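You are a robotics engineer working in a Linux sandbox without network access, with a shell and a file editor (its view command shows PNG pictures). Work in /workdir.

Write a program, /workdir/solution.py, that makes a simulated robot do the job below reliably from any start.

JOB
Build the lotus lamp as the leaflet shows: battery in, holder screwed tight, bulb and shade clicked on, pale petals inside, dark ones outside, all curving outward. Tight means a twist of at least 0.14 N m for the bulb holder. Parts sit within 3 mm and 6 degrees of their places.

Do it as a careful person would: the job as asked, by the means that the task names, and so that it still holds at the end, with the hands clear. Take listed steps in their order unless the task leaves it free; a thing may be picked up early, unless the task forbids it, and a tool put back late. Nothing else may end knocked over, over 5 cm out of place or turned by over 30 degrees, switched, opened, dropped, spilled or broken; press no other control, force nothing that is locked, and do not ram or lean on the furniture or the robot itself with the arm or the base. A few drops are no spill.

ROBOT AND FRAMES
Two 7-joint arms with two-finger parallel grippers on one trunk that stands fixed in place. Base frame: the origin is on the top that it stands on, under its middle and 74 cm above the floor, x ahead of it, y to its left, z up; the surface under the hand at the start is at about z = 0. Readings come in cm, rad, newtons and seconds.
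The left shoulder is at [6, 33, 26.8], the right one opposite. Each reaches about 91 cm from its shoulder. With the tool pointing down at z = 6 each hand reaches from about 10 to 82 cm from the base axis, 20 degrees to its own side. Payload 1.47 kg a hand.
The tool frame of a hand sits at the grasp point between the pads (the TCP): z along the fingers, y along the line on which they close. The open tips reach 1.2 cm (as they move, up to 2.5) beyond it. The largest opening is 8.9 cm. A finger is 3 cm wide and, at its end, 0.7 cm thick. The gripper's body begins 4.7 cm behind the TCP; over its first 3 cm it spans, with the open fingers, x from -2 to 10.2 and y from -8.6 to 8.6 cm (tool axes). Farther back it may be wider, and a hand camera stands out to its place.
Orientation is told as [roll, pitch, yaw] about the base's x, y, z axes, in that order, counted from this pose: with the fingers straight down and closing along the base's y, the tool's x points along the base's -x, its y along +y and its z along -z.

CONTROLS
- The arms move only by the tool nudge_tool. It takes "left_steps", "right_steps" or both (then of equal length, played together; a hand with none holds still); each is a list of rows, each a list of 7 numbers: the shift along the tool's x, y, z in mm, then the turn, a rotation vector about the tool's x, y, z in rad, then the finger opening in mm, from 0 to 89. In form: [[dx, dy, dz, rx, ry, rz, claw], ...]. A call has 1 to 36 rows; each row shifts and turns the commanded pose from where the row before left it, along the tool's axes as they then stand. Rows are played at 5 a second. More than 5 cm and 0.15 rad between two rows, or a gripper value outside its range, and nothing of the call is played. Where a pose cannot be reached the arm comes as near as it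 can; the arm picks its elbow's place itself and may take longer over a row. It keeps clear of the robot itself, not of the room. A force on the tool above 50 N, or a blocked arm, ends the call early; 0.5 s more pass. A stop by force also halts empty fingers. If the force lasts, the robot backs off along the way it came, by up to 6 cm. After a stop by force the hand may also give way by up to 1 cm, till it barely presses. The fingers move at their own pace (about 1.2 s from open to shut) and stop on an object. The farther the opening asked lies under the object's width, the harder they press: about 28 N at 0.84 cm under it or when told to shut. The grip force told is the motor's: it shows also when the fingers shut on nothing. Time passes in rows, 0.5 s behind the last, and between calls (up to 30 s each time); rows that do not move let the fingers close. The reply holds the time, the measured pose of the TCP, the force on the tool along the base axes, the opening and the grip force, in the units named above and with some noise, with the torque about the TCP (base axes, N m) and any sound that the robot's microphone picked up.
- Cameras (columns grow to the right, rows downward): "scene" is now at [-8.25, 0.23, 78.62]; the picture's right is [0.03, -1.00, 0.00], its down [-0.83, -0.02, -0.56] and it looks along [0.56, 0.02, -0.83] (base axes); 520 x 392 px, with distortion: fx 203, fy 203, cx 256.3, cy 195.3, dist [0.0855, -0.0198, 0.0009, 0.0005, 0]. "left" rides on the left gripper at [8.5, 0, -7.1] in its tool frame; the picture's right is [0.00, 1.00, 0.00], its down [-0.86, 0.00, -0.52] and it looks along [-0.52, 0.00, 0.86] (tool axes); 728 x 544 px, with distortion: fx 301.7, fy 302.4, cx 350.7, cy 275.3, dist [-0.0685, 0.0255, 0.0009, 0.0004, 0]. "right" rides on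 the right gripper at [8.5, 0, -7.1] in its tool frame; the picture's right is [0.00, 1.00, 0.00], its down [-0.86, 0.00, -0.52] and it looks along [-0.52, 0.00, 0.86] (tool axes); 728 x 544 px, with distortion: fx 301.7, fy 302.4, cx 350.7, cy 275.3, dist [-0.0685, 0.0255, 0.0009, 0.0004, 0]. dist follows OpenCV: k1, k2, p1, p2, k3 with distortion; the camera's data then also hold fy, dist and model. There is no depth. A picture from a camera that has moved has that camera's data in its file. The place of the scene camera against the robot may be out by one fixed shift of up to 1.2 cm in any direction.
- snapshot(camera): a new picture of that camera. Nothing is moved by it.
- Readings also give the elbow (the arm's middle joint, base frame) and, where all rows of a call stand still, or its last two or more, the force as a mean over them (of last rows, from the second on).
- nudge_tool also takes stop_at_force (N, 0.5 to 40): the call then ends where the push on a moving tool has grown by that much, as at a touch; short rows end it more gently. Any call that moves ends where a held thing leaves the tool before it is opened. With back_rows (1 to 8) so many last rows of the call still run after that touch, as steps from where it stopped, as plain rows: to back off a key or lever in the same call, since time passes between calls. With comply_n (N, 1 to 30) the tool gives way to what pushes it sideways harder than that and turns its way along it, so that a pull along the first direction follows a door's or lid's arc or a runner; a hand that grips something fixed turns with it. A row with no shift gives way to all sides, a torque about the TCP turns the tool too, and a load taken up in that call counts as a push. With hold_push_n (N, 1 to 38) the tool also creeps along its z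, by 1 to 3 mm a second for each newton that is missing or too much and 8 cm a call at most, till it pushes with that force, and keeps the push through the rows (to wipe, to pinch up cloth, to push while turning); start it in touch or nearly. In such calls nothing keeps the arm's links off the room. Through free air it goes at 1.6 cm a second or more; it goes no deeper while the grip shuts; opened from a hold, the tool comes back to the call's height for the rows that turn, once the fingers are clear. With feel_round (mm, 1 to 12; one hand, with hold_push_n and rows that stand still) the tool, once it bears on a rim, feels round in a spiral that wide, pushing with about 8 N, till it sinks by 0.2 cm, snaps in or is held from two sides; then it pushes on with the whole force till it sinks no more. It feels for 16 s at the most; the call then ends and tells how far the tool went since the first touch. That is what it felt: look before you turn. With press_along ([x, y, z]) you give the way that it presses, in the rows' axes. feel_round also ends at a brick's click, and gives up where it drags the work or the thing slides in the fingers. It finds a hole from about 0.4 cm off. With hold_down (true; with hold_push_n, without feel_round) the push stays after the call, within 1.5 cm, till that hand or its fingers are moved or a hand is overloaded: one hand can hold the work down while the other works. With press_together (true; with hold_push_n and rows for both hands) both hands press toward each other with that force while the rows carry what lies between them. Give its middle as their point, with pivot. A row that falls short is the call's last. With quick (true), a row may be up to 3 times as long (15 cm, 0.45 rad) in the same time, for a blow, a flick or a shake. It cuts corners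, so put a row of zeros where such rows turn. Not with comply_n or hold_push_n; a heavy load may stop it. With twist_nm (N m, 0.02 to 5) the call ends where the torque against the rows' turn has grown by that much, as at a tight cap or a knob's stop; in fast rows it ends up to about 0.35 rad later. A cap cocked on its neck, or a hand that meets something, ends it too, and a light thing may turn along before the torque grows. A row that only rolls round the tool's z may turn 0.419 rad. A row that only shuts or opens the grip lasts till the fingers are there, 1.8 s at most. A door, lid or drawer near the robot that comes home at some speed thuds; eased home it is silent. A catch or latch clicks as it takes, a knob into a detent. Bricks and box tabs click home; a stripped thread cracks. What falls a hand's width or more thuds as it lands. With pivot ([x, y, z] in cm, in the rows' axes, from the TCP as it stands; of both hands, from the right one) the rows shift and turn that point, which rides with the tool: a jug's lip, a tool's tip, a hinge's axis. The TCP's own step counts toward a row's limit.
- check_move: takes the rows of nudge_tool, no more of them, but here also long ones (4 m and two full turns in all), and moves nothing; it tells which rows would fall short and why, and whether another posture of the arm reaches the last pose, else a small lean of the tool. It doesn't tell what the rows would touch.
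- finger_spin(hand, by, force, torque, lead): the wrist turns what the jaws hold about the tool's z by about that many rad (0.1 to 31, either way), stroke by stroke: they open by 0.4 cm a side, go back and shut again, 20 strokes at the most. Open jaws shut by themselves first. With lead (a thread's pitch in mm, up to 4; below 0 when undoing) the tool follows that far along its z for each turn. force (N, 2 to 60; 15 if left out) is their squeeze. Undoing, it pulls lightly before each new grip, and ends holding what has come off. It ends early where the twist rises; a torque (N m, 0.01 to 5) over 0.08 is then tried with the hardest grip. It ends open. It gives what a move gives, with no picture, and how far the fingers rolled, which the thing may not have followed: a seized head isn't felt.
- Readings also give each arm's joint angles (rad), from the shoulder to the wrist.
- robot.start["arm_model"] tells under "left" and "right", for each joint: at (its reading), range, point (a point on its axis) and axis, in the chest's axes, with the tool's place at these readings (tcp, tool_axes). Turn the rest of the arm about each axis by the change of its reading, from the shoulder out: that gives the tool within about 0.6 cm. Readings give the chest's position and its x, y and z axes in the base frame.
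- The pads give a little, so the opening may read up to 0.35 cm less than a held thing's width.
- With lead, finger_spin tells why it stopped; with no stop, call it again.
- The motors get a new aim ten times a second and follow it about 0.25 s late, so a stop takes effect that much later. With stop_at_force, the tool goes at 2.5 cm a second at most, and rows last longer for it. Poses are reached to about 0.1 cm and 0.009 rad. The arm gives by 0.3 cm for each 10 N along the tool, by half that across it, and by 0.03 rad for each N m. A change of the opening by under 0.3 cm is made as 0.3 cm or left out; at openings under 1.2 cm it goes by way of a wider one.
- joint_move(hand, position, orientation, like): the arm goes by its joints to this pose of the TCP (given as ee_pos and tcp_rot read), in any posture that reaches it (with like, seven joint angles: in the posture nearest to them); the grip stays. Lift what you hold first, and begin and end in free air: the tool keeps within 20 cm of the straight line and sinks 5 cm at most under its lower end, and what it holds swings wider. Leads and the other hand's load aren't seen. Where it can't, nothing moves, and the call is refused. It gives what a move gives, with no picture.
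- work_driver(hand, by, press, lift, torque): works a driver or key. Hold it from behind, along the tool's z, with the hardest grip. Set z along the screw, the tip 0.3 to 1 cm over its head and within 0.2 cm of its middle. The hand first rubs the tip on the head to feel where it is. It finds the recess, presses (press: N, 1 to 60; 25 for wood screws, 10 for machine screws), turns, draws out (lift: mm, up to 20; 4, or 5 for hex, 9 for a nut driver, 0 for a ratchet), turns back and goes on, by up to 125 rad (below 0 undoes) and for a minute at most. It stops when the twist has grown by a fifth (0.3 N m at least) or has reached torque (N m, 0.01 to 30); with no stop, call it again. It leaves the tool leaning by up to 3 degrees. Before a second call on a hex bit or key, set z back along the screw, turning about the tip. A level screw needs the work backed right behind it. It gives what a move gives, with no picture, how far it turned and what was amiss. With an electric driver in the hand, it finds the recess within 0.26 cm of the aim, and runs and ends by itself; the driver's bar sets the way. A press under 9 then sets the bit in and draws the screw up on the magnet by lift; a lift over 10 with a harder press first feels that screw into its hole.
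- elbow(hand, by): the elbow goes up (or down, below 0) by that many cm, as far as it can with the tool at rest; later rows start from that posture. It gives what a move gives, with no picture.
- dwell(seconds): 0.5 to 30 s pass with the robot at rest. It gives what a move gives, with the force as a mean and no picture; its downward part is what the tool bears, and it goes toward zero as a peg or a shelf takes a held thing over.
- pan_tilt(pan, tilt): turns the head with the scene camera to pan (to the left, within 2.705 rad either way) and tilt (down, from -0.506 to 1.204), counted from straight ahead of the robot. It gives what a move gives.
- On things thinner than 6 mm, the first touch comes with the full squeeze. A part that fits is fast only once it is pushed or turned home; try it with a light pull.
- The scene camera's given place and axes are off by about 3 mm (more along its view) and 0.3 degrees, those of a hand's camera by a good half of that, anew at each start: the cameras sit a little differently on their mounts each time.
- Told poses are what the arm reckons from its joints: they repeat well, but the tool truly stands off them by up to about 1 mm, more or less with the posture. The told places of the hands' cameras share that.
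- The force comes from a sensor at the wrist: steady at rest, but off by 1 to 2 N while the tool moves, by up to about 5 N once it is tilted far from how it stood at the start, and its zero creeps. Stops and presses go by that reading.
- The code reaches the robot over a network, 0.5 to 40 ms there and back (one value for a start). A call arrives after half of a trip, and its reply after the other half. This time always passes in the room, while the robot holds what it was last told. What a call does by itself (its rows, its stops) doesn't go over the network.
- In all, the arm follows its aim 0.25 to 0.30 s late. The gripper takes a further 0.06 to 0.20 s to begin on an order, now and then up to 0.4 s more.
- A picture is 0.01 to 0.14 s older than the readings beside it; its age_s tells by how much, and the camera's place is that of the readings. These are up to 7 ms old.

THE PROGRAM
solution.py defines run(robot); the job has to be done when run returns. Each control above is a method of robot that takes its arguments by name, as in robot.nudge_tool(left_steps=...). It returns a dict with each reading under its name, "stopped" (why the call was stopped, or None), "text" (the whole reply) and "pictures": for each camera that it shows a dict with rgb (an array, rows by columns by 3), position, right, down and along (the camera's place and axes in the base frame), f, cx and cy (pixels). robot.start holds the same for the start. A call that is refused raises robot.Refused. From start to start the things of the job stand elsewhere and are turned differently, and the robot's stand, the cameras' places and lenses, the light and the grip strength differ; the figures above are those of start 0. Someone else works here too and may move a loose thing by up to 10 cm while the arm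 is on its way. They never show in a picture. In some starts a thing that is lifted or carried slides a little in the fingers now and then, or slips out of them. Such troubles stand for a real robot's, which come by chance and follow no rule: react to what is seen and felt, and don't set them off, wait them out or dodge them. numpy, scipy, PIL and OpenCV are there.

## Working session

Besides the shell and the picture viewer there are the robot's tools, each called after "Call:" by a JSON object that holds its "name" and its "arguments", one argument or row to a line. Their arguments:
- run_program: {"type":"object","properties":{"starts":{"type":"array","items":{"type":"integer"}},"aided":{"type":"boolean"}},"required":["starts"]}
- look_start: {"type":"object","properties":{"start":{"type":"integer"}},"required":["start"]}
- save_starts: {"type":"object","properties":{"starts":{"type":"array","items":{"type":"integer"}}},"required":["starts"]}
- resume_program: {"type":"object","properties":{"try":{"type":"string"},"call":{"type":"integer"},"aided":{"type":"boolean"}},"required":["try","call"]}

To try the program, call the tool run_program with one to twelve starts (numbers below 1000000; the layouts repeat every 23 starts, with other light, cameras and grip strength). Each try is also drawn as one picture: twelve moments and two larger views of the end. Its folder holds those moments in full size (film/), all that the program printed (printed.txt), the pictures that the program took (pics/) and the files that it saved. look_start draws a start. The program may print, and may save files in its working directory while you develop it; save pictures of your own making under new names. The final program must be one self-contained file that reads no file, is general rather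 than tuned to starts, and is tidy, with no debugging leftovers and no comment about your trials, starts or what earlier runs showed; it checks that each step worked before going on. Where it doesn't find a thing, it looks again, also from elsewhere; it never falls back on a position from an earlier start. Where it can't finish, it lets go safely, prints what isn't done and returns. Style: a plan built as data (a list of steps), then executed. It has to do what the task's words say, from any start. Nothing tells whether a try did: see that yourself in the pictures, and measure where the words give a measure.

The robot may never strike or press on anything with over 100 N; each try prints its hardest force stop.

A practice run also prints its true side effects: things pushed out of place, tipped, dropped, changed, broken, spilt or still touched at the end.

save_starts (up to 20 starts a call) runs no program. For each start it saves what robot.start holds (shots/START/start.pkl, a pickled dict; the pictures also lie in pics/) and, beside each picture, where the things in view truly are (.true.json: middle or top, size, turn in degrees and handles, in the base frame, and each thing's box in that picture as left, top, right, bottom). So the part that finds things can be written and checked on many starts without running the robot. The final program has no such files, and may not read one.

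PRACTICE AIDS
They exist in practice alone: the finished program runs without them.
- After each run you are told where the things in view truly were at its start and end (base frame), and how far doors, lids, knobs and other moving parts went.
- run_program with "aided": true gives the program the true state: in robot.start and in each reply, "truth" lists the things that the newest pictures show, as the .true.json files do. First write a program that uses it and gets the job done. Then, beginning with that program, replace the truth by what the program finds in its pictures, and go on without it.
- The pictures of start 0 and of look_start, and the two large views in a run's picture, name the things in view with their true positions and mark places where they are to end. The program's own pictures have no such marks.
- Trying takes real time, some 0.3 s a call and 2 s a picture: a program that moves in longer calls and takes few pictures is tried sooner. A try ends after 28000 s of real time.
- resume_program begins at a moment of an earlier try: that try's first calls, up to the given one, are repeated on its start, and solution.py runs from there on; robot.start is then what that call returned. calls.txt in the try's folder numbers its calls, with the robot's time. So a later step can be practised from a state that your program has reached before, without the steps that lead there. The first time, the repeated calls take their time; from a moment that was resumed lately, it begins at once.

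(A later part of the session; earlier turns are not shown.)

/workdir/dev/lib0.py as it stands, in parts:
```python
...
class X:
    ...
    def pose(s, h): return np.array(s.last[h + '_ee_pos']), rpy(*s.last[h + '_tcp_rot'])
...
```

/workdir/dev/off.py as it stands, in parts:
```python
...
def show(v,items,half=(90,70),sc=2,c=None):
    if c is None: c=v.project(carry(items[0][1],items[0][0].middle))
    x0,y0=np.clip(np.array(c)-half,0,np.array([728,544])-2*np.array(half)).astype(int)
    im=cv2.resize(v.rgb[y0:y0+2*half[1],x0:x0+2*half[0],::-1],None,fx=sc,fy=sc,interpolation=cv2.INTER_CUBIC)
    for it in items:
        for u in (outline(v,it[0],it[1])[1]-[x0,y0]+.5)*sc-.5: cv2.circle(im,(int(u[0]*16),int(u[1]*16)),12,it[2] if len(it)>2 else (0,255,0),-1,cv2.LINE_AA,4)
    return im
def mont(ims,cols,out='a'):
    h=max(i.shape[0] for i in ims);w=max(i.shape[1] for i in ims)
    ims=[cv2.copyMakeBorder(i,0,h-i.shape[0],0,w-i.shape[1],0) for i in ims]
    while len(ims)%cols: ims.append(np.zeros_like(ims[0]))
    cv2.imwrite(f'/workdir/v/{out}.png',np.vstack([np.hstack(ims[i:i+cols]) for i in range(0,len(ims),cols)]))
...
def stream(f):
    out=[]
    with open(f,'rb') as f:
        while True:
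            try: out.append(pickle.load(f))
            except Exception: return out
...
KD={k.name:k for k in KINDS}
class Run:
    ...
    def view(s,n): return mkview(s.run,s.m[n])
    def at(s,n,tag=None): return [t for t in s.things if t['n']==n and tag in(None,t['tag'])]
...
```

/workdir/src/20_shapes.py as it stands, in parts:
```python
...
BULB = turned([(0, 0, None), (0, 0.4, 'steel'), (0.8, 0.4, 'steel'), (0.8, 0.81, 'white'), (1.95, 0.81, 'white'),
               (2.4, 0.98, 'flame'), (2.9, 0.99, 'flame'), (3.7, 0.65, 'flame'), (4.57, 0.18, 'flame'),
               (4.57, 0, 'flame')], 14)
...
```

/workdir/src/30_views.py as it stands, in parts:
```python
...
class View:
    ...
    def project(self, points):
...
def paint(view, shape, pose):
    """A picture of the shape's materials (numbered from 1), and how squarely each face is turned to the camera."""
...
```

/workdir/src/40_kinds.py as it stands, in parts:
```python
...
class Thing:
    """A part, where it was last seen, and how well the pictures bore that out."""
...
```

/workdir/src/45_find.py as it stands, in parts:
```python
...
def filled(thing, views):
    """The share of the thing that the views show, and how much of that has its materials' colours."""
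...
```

```bash
cd /workdir/dev; cat > t_43.py <<'E'
from off import *
R=Run(sys.argv[1]);ims=[]
for n in map(int,sys.argv[2:]):
    ts=[t for t in R.things if t['tag']!='stock' and n in t['views']]
    v=R.view(n)
    if ts:
        t=ts[0] if len(ts)==2 else ts[-1];T=t.get('tool',np.eye(4));sh=KD[t['kind']].shape
        im=show(v,[(sh,T@t['after'])],(80,70),2)
    else: im=show(v,[],(160,140),1,v.project(np.array([44,2,8.])))
    cv2.putText(im,f'#{n} {v.cam}',(4,14),0,.5,(255,255,0),1);ims.append(im)
mont(ims,5)
E
grep -E "^#(44[0-9]|4[5-9][0-9]) snap" ../runs/044_start125/log.txt | cut -d' ' -f1,3 | tr '\n' ' '; python3 t_43.py 044_start125 444 447 449 456 457 460 462 465 468 470 472 475 477 479 488
```

```text
#443 left #444 left #447 right #449 right #456 left #457 right #460 right #462 right #465 right #467 left #470 right #472 right #474 left #477 right #479 right #488 right #497 left #499 left Traceback (most recent call last):
  File "/workdir/dev/t_43.py", line 5, in <module>
    v=R.view(n)
  File "/workdir/dev/off.py", line 71, in view
    def view(s,n): return mkview(s.run,s.m[n])
                                       ~~~^^^
KeyError: 468
```

View /workdir/v/a.png

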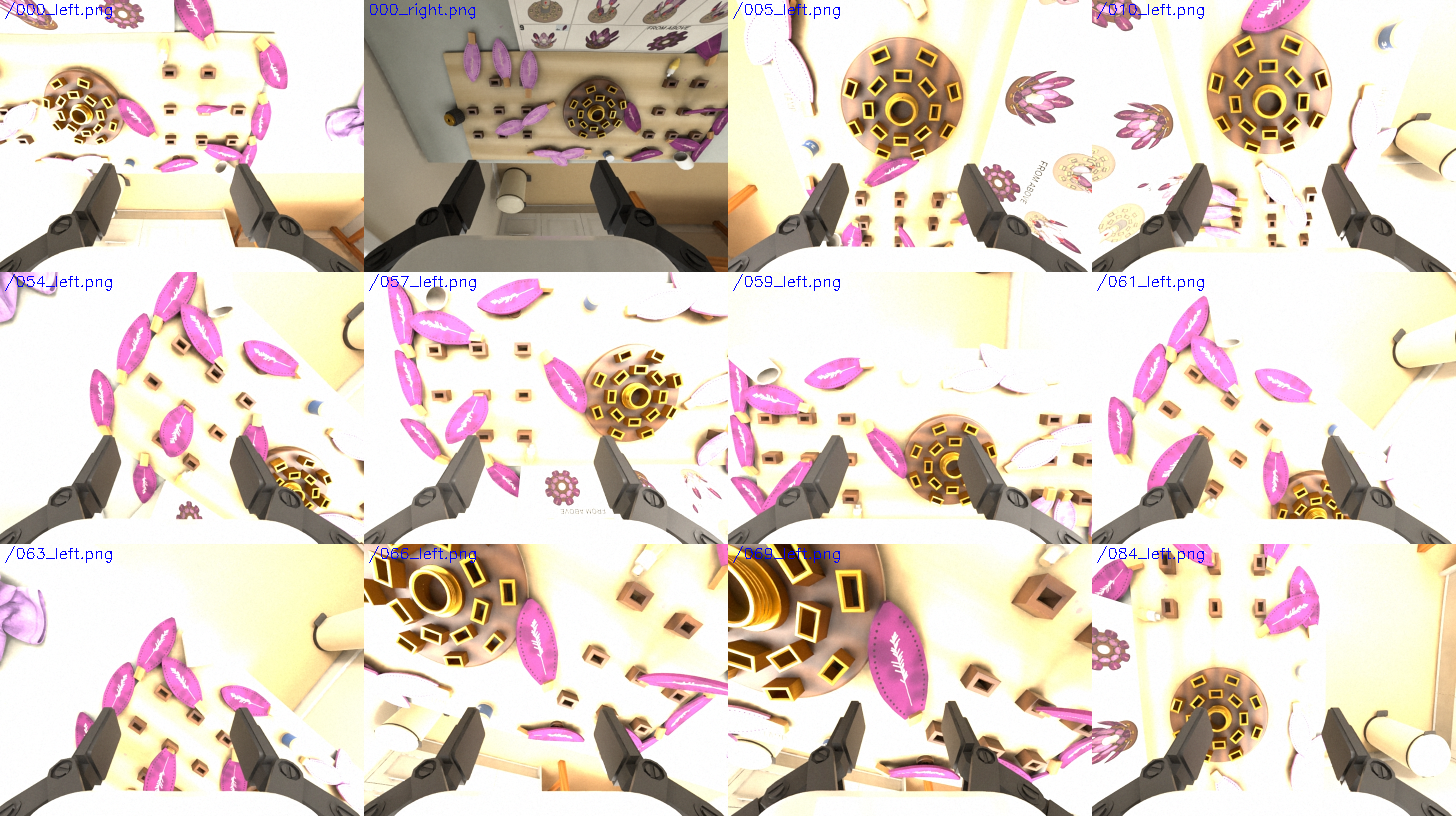

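```bash
cd /workdir/dev; python3 t_43.py 044_start125 444 447 449 456 457 460 462 465 467 470 472 474 477 479 488
```

```text
(no output)
```

View /workdir/v/a.png

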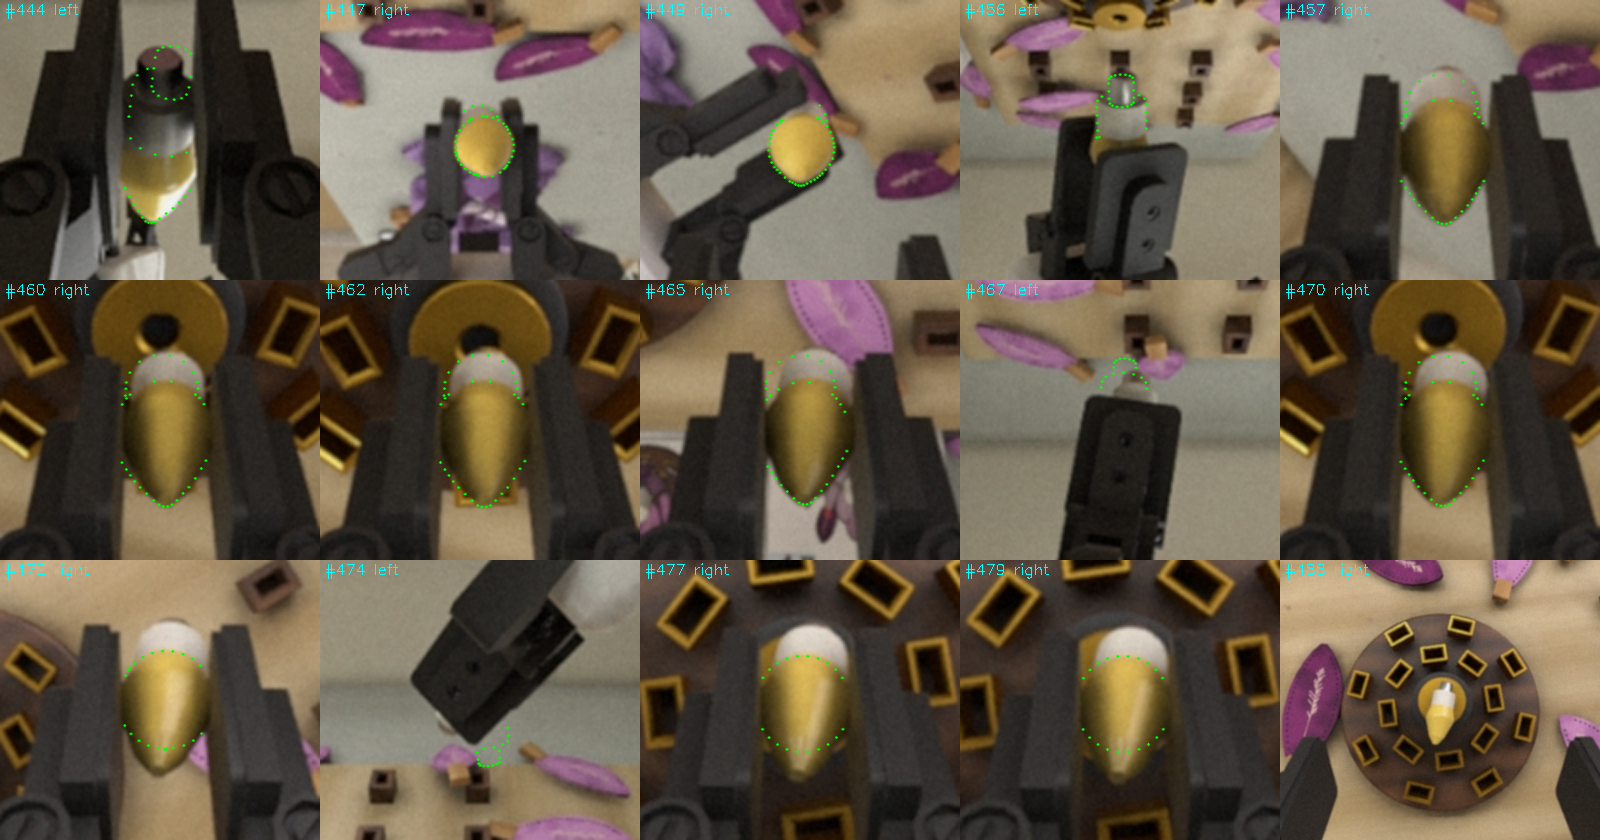

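```bash
cd /workdir; for f in runs/0{2[5-9],3?,4?}_start*/log.txt; do if grep -q "==== bulb" $f; then echo "$f: $(awk '/==== bulb/{p=1;next} /====/{p=0} p' $f | grep -E '!!!!|RES show|feel_round|touch height|lowered|steady' | sed -E 's/RES +//; s/ F\[.*//; s/(look_ahead|bring).steady 1v //; s/ foot.*//' | cut -c1-50 | head -16 | tr '\n' '|')"; fi; done; grep -B7 "holder is not where" runs/044_start1{25,17}/log.txt | grep -v RES.!! | cut -c1-210 | head -30
```

```text
runs/030_start0/log.txt: s0.46|s0.42|s0.43|s0.44|lowered [ 0.04 -0.02 -0.05]|touch height-0.06 snaps1|
runs/030_start12/log.txt: s0.44|s0.43|s0.51|s0.52|lowered [ 0.01 -0.01  0.04]|touch height-0.03 snaps1|
runs/030_start19/log.txt: s0.41|show ()|s0.49|show ()|s0.58|show ()|!!!! Trouble the bulb keeps sliding in the fingers|show ()|s0.52|show ()|!!!! Trouble the bulb in the right hand is not to |show ()|s0.46|show ()|s0.51|show ()|
runs/030_start2/log.txt: s0.66|s0.64|s0.65|s0.64|feel_round|#170 t329.6 nudge L [44.03, -3.06, 11.72] [0.032, |lowered [0.12 0.04 0.18]|touch height-0.02 snaps1|
runs/030_start3/log.txt: s0.47|s0.45|s0.45|s0.41|feel_round|#197 t382.0 nudge R [43.17, 1.62, 12.78] [-0.002, |lowered [-0.48 -0.66  0.3 ]|touch height-0.86 snaps0|!!!! Changed the bulb does not click|s0.51|s0.29|s0.45|s0.26|feel_round|#237 t448.6 nudge L [44.59, 1.53, 10.56] [0.009, -|lowered [ 0.69 -0.33 -0.99]|
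runs/030_start5/log.txt: s0.63|s0.60|s0.64|s0.63|lowered [-0.03 -0.04  0.15]|touch height-0.10 snaps1|
runs/030_start6/log.txt: s0.67|s0.61|s0.57|s0.51|lowered [0.06 0.07 0.1 ]|touch height-0.05 snaps1|
runs/030_start8/log.txt: !!!! Changed the bulb is not where it was|!!!! Missing no bulb can be grasped|!!!! Missing no bulb can be grasped|!!!! Missing no bulb can be grasped|!!!! Missing no bulb can be grasped|s0.54|s0.44|s0.56|s0.51|lowered [ 0.05  0.02 -0.05]|touch height-0.08 snaps1|
runs/040_start119/log.txt: s0.28|s0.42|show ()|s0.38|s0.39|s0.46|s0.47|feel_round|#241 t538.5 nudge L [43.87, 2.02, 11.6] [-0.029, 0|lowered [-0.09  0.05  0.11]|touch height-0.06 snaps1|
runs/044_start1002/log.txt: s0.46|s0.49|s0.57|s0.61|lowered [ 0.01 -0.04  0.12]|touch height-0.01 snaps1|
runs/044_start125/log.txt: s0.46|s0.49|s0.36|s0.39|show ()|s0.43|s0.56|show ()|s0.50|s0.54|s0.50|s0.45|lowered [ 0.11 -0.01  0.06]|touch height-0.83 snaps0|!!!! Changed the bulb does not click |!!!! Missing no bulb is to be seen |
runs/044_start125/log.txt-#89 snap right cpu61
runs/044_start125/log.txt-RES   pick s0.55 fill0.82 d[-0.    0.02 -0.08] r[ 0.  0. -0.] 
runs/044_start125/log.txt-RES   pick s0.60 fill0.35 d[-0.07 -0.08 -1.2 ] r[-0.  0.  0.] 
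runs/044_start125/log.txt-#90 t145.3 nudge R [44.98, -13.88, 16.16] [-0.005, -0.012, -2.112] F[0.2, 0.1, -0.1] w6.19 g0.0 T0.0  
runs/044_start125/log.txt-#91 t146.6 nudge R [44.91, -13.92, 9.53] [-0.005, -0.012, -2.112] F[0.1, -0.1, 0.1] w6.19 g0.0 T0.0  
runs/044_start125/log.txt-#92 snap right cpu61
runs/044_start125/log.txt-RES   pick s0.31 fill0.05 d[ 0.   -0.01 -0.02] r[ 0. -0. -0.] 
runs/044_start125/log.txt:holder screwed tight: the holder is not where it was
--
runs/044_start117/log.txt-#104 snap right cpu64
runs/044_start117/log.txt-RES   pick s0.53 fill0.80 d[0.01 0.03 0.08] r[-0.  0.  0.] 
runs/044_start117/log.txt-RES   pick s0.52 fill0.33 d[-0.01 -0.08 -1.12] r[-0. -0. -0.] 
runs/044_start117/log.txt-#105 t173.6 nudge R [51.23, -18.76, 15.94] [0.005, 0.002, -1.569] F[0.1, -0.1, 0.0] w6.21 g0.0 T0.0  
runs/044_start117/log.txt-#106 t175.0 nudge R [51.2, -18.69, 9.52] [0.005, -0.007, -1.571] F[0.2, 0.1, 0.2] w6.21 g0.1 T0.0  
runs/044_start117/log.txt-#107 snap right cpu64
runs/044_start117/log.txt-RES   pick s0.29 fill0.00 d[0.   0.01 0.04] r[-0.  0.  0.] 
runs/044_start117/log.txt:holder screwed tight: the holder is not where it was
```

```bash
cd /workdir/dev; cat > t_44.py <<'E'
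from off import *
ims=[]
for run,n in(('044_start125',92),('044_start117',107)):
    R=Run(run);t=R.at(n)[0];v=R.view(n);print(v.tint)
    ims+= [show(v,[(KD[t['kind']].shape,t['after'])],(240,200),1)]
    th=Thing(KD[t['kind']],t['after']);print(filled(th,[v]))
    s=[s for s in stream(f'/workdir/runs/{run}/states.pk') if s['n']<n][-1]
    for k,T,_ in s['loose']:
        o=Thing(KD[k],T)
        if o.points[:,2].max()>th.points[:,2].max()+1: print(k,o.middle,np.linalg.norm(o.points-v.place,axis=1).min(),np.linalg.norm(th.middle-v.place),((o.points-v.place)@v.pose[:3,2]).min(), paint(v,o.kind.shape,o.pose)[0].astype(bool).mean())
    for k,T,_ in s['done'].values():
        o=Thing(KD[k],T);print(k,o.middle,np.linalg.norm(o.points-v.place,axis=1).min(),np.linalg.norm(th.middle-v.place),((o.points-v.place)@v.pose[:3,2]).min(), paint(v,o.kind.shape,o.pose)[0].astype(bool).mean())
mont(ims,2)
E
python3 t_44.py
```

```text
[ 0.03 -0.03  0.08]
(np.float64(1.002016129032258), 0.051290272976790875)
battery [44.08  1.99  4.59] 13.348071056674415 16.19217540525386 5.714447832414389 0.0
[-0.   -0.06 -0.2 ]
(np.float64(1.0019175455417066), 0.003732298335960607)
dark petal [33.76 16.96  7.24] 31.487462525299158 15.818263435196801 -11.858468472759725 0.0
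dark petal [60.17 12.97  4.97] 23.902791549618957 15.818263435196801 -7.477999319463544 0.0
battery [44.05 -3.02  4.6 ] 13.356435142384742 15.818263435196801 4.116060968995941 0.0
```

View /workdir/v/a.png

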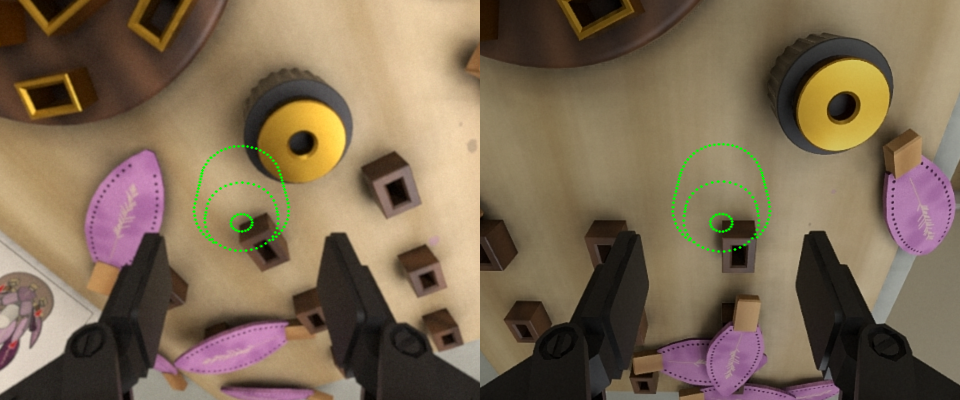

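```bash
cd /workdir; n=$(grep -n "Awkward" runs/044_start117/log.txt | head -1 | cut -d: -f1); sed -n "$((n-26)),$((n+16))p" runs/044_start117/log.txt | cut -c1-200; for s in 139 1002; do grep -E "!!!!" runs/044_start$s/log.txt | sort | uniq -c; done
```

```text
#179 t430.4 finge R [43.93, -3.1, 8.63] [-0.004, 0.001, 0.839] F[0.4, 0.0, -0.1] w4.72 g27.4 T-0.01 {'by': -30, 'force': 25, 'torque': 0.75, 'lead': np.float64(-2.0)} fingers rolled: -3.142 | strokes:
#180 t431.2 nudge R [43.93, -3.1, 8.63] [-0.004, 0.001, 0.839] F[0.3, -0.2, 0.0] w4.72 g27.4 T-0.01  
RES   squeeze True w4.72/4.80 g27.4
#181 t432.8 nudge R [43.95, -3.14, 9.7] [-0.004, 0.0, 0.839] F[0.3, 0.1, 0.0] w4.72 g26.9 T0.0 {'stop_at_force': 5} 
#182 t434.6 nudge R [43.93, -3.05, 13.15] [-0.004, 0.001, 0.839] F[0.1, -0.3, -0.1] w4.72 g27.5 T0.0  
#183 t436.4 nudge R [44.2, -3.01, 20.47] [0.0, 0.002, 0.839] F[0.3, -0.2, -0.1] w4.72 g27.3 T0.0  
holder screwed tight: the holder does not come tight at its height
RES !!!! Misfit the holder does not come tight at its height 
#184 t438.3 nudge R [44.17, -2.96, 28.5] [0.0, 0.002, 0.839] F[0.0, 0.0, -0.1] w4.72 g26.9 T0.0  
RES look_for_base
#185 t448.2 joint L [46.19, 8.28, 15.88] [0.728, 0.335, 2.581] F[-0.5, 0.2, -0.2] w8.88 g0.0 q[ 0.7  0.1 -0.5  2.2  1.   1.1 -1.1]  
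#186 snap left cpu84
RES base moved [-0.06 -0.07 -0.  ] [ 0. -0.  0.] 
RES show ()
#187 t450.6 joint L [39.91, 38.05, 28.02] [0.002, 0.004, 2.004] F[0.1, -0.2, 0.2] w8.88 g0.0 q[ 0.5 -0.5 -0.5  2.3 -0.3  1.3 -1. ]  
#188 snap right cpu89
#189 t458.9 joint L [43.97, 4.98, 36.5] [-0.005, -0.785, -1.566] F[-0.1, -0.1, -0.2] w8.88 g0.1 q[ 0.5 -0.3 -0.1  2.1  0.8  1.1  1.6]  
#190 snap left cpu89
RES   measure.make_out 1v s0.59 foot[-0.24 -0.01 -0.8 ] r[ -1.   0. 180.] 
RES   measure.make_out 1v s0.58 foot[-0.26  0.   -0.68] r[   1.   -0. -180.] 
RES   measure.make_out 2v s0.50 foot[-0.22 -0.   -0.67] r[  0.   0. 180.] 
RES   measure.make_out 2v s0.59 foot[-0.03  0.    0.02] r[-0. -0.  0.] 
RES   measure.make_out 2v s0.59 foot[-0.02 -0.   -0.1 ] r[-0.  0. -0.] 
RES bring n190
#191 t461.3 joint L [39.88, 38.03, 27.93] [-0.003, -0.002, -1.885] F[0.0, -0.2, 0.6] w8.88 g0.1 q[ 0.5 -0.5 -0.5  2.3 -0.3  1.3  1.4]  
holder screwed tight: the right hand finds no way to the lamp
RES !!!! Awkward the right hand finds no way to the lamp 
#192 t471.5 nudge R [44.14, -2.95, 36.47] [0.0, 0.0, 0.839] F[0.2, -0.1, -0.2] w4.72 g27.3 T0.0  
RES put_down {}
holder screwed tight: there is no place to put the holder down
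RES !!!! Trouble there is no place to put the holder down 
#193 t503.5 nudge R [44.18, -2.99, 44.45] [0.0, 0.002, 0.839] F[0.1, -0.2, -0.2] w4.67 g26.9 T0.0  
RES put_down {}
#194 t536.2 joint R [50.43, -13.26, 57.59] [-0.517, -0.363, 0.442] F[0.4, -0.5, -0.2] w4.72 g26.3 q[ 0.6  0.   0.1  1.2 -0.6  1.7 -2.9]  
#195 joint_move REFUSED it found no way there; nothing moved {'hand': 'right', 'position': [59.85, -31.066, 16.017], 'orientation': [0.0, 0.0, 0.0], 'like': [2.147, -0.699, -1.87, 1.826, -0.726, 1.184
#195 t538.1 joint R [56.02, -29.73, 54.28] [-0.242, -0.508, 0.115] F[0.5, -0.5, 0.0] w4.72 g26.9 q[ 1.3 -0.3 -0.9  1.5 -0.6  1.4 -2.8]  
#196 t540.1 joint R [59.82, -31.06, 16.0] [0.002, 0.0, 0.003] F[0.1, -0.3, 0.1] w4.72 g27.2 q[ 2.1 -0.7 -1.8  1.8 -0.8  1.2 -2.6]  
#197 t541.3 nudge R [59.82, -31.06, 8.04] [0.002, -0.002, 0.003] F[0.0, 0.0, -0.2] w4.72 g27.0 T0.0  
#198 t544.1 nudge R [59.85, -31.03, 4.74] [0.002, 0.0, 0.003] F[-0.2, -0.4, 0.8] w4.72 g27.3 T0.0 {'stop_at_force': 3} stopped in row 12 (right hand): the force on the tool changed by as much as was a
RES   feel short0.72 F[-0.2 -0.4  0.8]
#199 t545.3 nudge R [59.85, -31.03, 4.73] [0.002, 0.0, 0.003] F[0.2, -0.3, 0.5] w5.92 g0.1 T0.01  
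#200 t546.7 nudge R [59.87, -31.04, 16.73] [0.002, -0.002, 0.003] F[0.0, -0.3, 0.6] w5.92 g0.0 T0.0  
#201 t548.2 joint R [55.56, -36.3, 27.18] [0.22, 0.169, -0.703] F[-0.1, -0.3, 0.2] w5.92 g0.1 q[ 1.7 -0.5 -1.6  1.8 -0.2  1.3 -2.3]  
     11 RES !!!! Misfit the holder does not come tight at its height 
      2 RES !!!! Changed the holder is not where it was 
      9 RES !!!! Misfit the holder does not come tight at its height 
```

```bash
cd /workdir; awk '/^#(1[0-7][0-9]) /' runs/044_start117/log.txt | grep -E "joint R|finge" | cut -c1-170; grep -E "leant" runs/044*/log.txt | cut -c1-200 | head; ls runs/044_start117; head -c 600 runs/044_start117/pics/*188*.json
```

```text
#102 t170.8 joint R [51.23, -18.76, 15.95] [0.005, 0.002, -1.569] F[0.3, -0.1, 0.3] w4.99 g0.1 q[ 1.1  0.1 -0.8  2.1  0.1  0.9 -1.4]  
#137 t277.1 finge R [44.09, -3.05, 8.24] [-0.02, -0.002, -2.443] F[-0.2, -0.3, 0.2] w7.07 g0.1 T0.0 {'by': 15.5, 'force': 25, 'torque': 0.25, 'lead': np.float64(2.0)} fin
#174 t405.8 finge R [44.1, -3.01, 8.74] [0.002, 0.003, 0.84] F[0.1, -0.3, 0.4] w7.04 g0.2 T-0.01 {'by': -30, 'force': 25, 'torque': 0.75, 'lead': np.float64(-2.0)} finger
#179 t430.4 finge R [43.93, -3.1, 8.63] [-0.004, 0.001, 0.839] F[0.4, 0.0, -0.1] w4.72 g27.4 T-0.01 {'by': -30, 'force': 25, 'torque': 0.75, 'lead': np.float64(-2.0)} fin
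cal.pk
calls.txt
film
film.png
found.pk
log.txt
pics
printed.txt
solution.py
states.pk
things.pk
views.pkhead: cannot open 'runs/044_start117/pics/*188*.json' for reading: No such file or directory
```

```bash
cd /workdir/dev; cat > t_45.py <<'E'
from off import *
for d in sorted(glob.glob('/workdir/runs/0[2-4]*start*/things.pk')):
    run=d.split('/')[-2];ts=[t for t in stream(d) if t['tag']=='hand' and t['kind']=='bulb']
    if not ts or run<'025':continue
    last={}
    for t in ts: last[t['n'],len(t['views'])]=t
    out=[]
    for (n,k),t in last.items():
        T=t['after']
        if T[2,2]<-.5: out.append(f"#{n}:{k}v foot{T[:3,3]} ax{np.degrees(np.arcsin(T[:2,2])).round()}")
    print(run,*out[:9],sep='\n   ')
E
python3 t_45.py | head -120
```

```text
030_start0
   #176:2v foot[-0.18  0.02  4.6 ] ax[ 2. -0.]
   #179:1v foot[-0.19  0.01  4.6 ] ax[ 2. -0.]
   #181:1v foot[-0.2 -0.   4.6] ax[2. 0.]
030_start12
   #159:2v foot[-0.22 -0.04  4.72] ax[4. 1.]
   #162:1v foot[-0.21 -0.04  4.71] ax[4. 1.]
   #164:1v foot[-0.22 -0.04  4.7 ] ax[4. 1.]
030_start19
   #192:2v foot[-0.25 -0.01  4.66] ax[ 3. -0.]
   #195:1v foot[-0.1   0.09  4.66] ax[ 3. -2.]
   #199:2v foot[-0.43 -0.12  5.1 ] ax[4. 3.]
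   #202:1v foot[-0.09 -0.03  4.48] ax[ 5. -0.]
   #206:2v foot[-0.58 -0.14  5.38] ax[1. 3.]
   #209:1v foot[-0.18 -0.05  4.83] ax[2. 0.]
   #213:2v foot[-0.57 -0.14  5.42] ax[1. 4.]
   #218:2v foot[-0.64 -0.13  5.46] ax[1. 3.]
   #221:1v foot[-0.26 -0.05  4.85] ax[1. 1.]
030_start2
   #158:2v foot[ 0.01 -0.04  4.4 ] ax[-1.  1.]
   #161:1v foot[-0.03 -0.05  4.38] ax[-1.  1.]
   #163:1v foot[-0.03 -0.06  4.39] ax[-1.  2.]
030_start3
   #185:2v foot[-0.27  0.03  5.29] ax[ 0. -1.]
   #188:1v foot[-0.26  0.03  5.31] ax[ 0. -0.]
   #190:1v foot[-0.24  0.01  5.33] ax[ 0. -0.]
   #228:1v foot[ 0.03 -0.    4.42] ax[-0. -0.]
   #230:1v foot[ 0.01 -0.    4.4 ] ax[-0. -0.]
   #268:1v foot[-1.14  0.01  4.18] ax[29. -0.]
   #273:2v foot[-0.72  0.16  4.82] ax[ 4. -4.]
   #310:2v foot[-0.06  0.12  4.48] ax[ 3. -3.]
   #313:1v foot[-0.08  0.12  4.47] ax[ 3. -3.]
030_start5
   #184:2v foot[-0.08 -0.03  4.36] ax[-0.  1.]
   #189:1v foot[-0.11 -0.03  4.35] ax[-0.  1.]
   #191:1v foot[-0.14 -0.03  4.35] ax[0. 1.]
030_start6
   #170:2v foot[-0.15 -0.01  4.42] ax[-0.  0.]
   #173:1v foot[-0.17 -0.01  4.45] ax[-0.  0.]
   #175:1v foot[-0.19 -0.01  4.46] ax[0. 0.]
030_start8
   #379:2v foot[-0.34 -0.07  4.79] ax[3. 2.]
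   #382:1v foot[-0.3  -0.07  4.82] ax[3. 2.]
   #384:1v foot[-0.3  -0.06  4.83] ax[3. 1.]
040_start119
   #222:1v foot[-0.16 -0.01  4.5 ] ax[-1.  0.]
   #222:2v foot[-0.15 -0.01  4.44] ax[0. 0.]
   #225:1v foot[-0.23  0.08  4.32] ax[ 1. -2.]
   #229:1v foot[ 0.05 -0.01  4.35] ax[-6.  0.]
   #229:2v foot[-0.08  0.05  4.41] ax[-2. -1.]
   #232:1v foot[-0.19  0.09  4.32] ax[ 0. -2.]
   #234:1v foot[-0.18  0.06  4.36] ax[-0. -2.]
044_start1002
   #872:1v foot[-0.9   0.14  4.28] ax[15. -4.]
   #872:2v foot[-0.24  0.09  4.35] ax[ 5. -2.]
   #875:1v foot[-0.23  0.03  4.44] ax[ 1. -1.]
   #877:1v foot[-0.22  0.03  4.47] ax[ 1. -1.]
044_start125
   #457:1v foot[-0.22 -0.02  4.46] ax[6. 0.]
   #457:2v foot[-0.25 -0.    4.21] ax[10.  0.]
   #460:1v foot[-0.17 -0.04  4.15] ax[9. 1.]
   #462:1v foot[-0.16 -0.01  4.18] ax[9. 0.]
   #467:1v foot[-0.6   0.03  4.91] ax[12. -1.]
   #467:2v foot[-0.6  -0.06  4.7 ] ax[7. 1.]
   #470:1v foot[-1.51 -0.09  3.89] ax[37.  2.]
   #474:1v foot[-2.14 -0.22  3.7 ] ax[52.  5.]
   #474:2v foot[-2.16 -0.33  3.64] ax[49.  8.]
```

```bash
cd /workdir/dev; cat > t_46.py <<'E'
from off import *
ims=[]
for run,n in [('030_start0',176),('030_start12',159),('030_start19',192),('030_start2',158),('030_start3',185),('030_start5',184),('030_start6',170),('030_start8',379),('040_start119',222),('044_start1002',872),('044_start125',457),('030_start19',199)]:
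    R=Run(run);t=[t for t in R.at(n,'hand') if len(t['views'])>1][-1]
    for m in t['views']:
        v=R.view(m);im=show(v,[(BULB,t['tool']@t['after'])],(50,55),2.6);cv2.putText(im,f'{run[9:]}#{m}',(4,14),0,.5,(255,255,0),1);ims.append(im)
mont(ims,6)
E
python3 t_46.py
```

```text
(no output)
```

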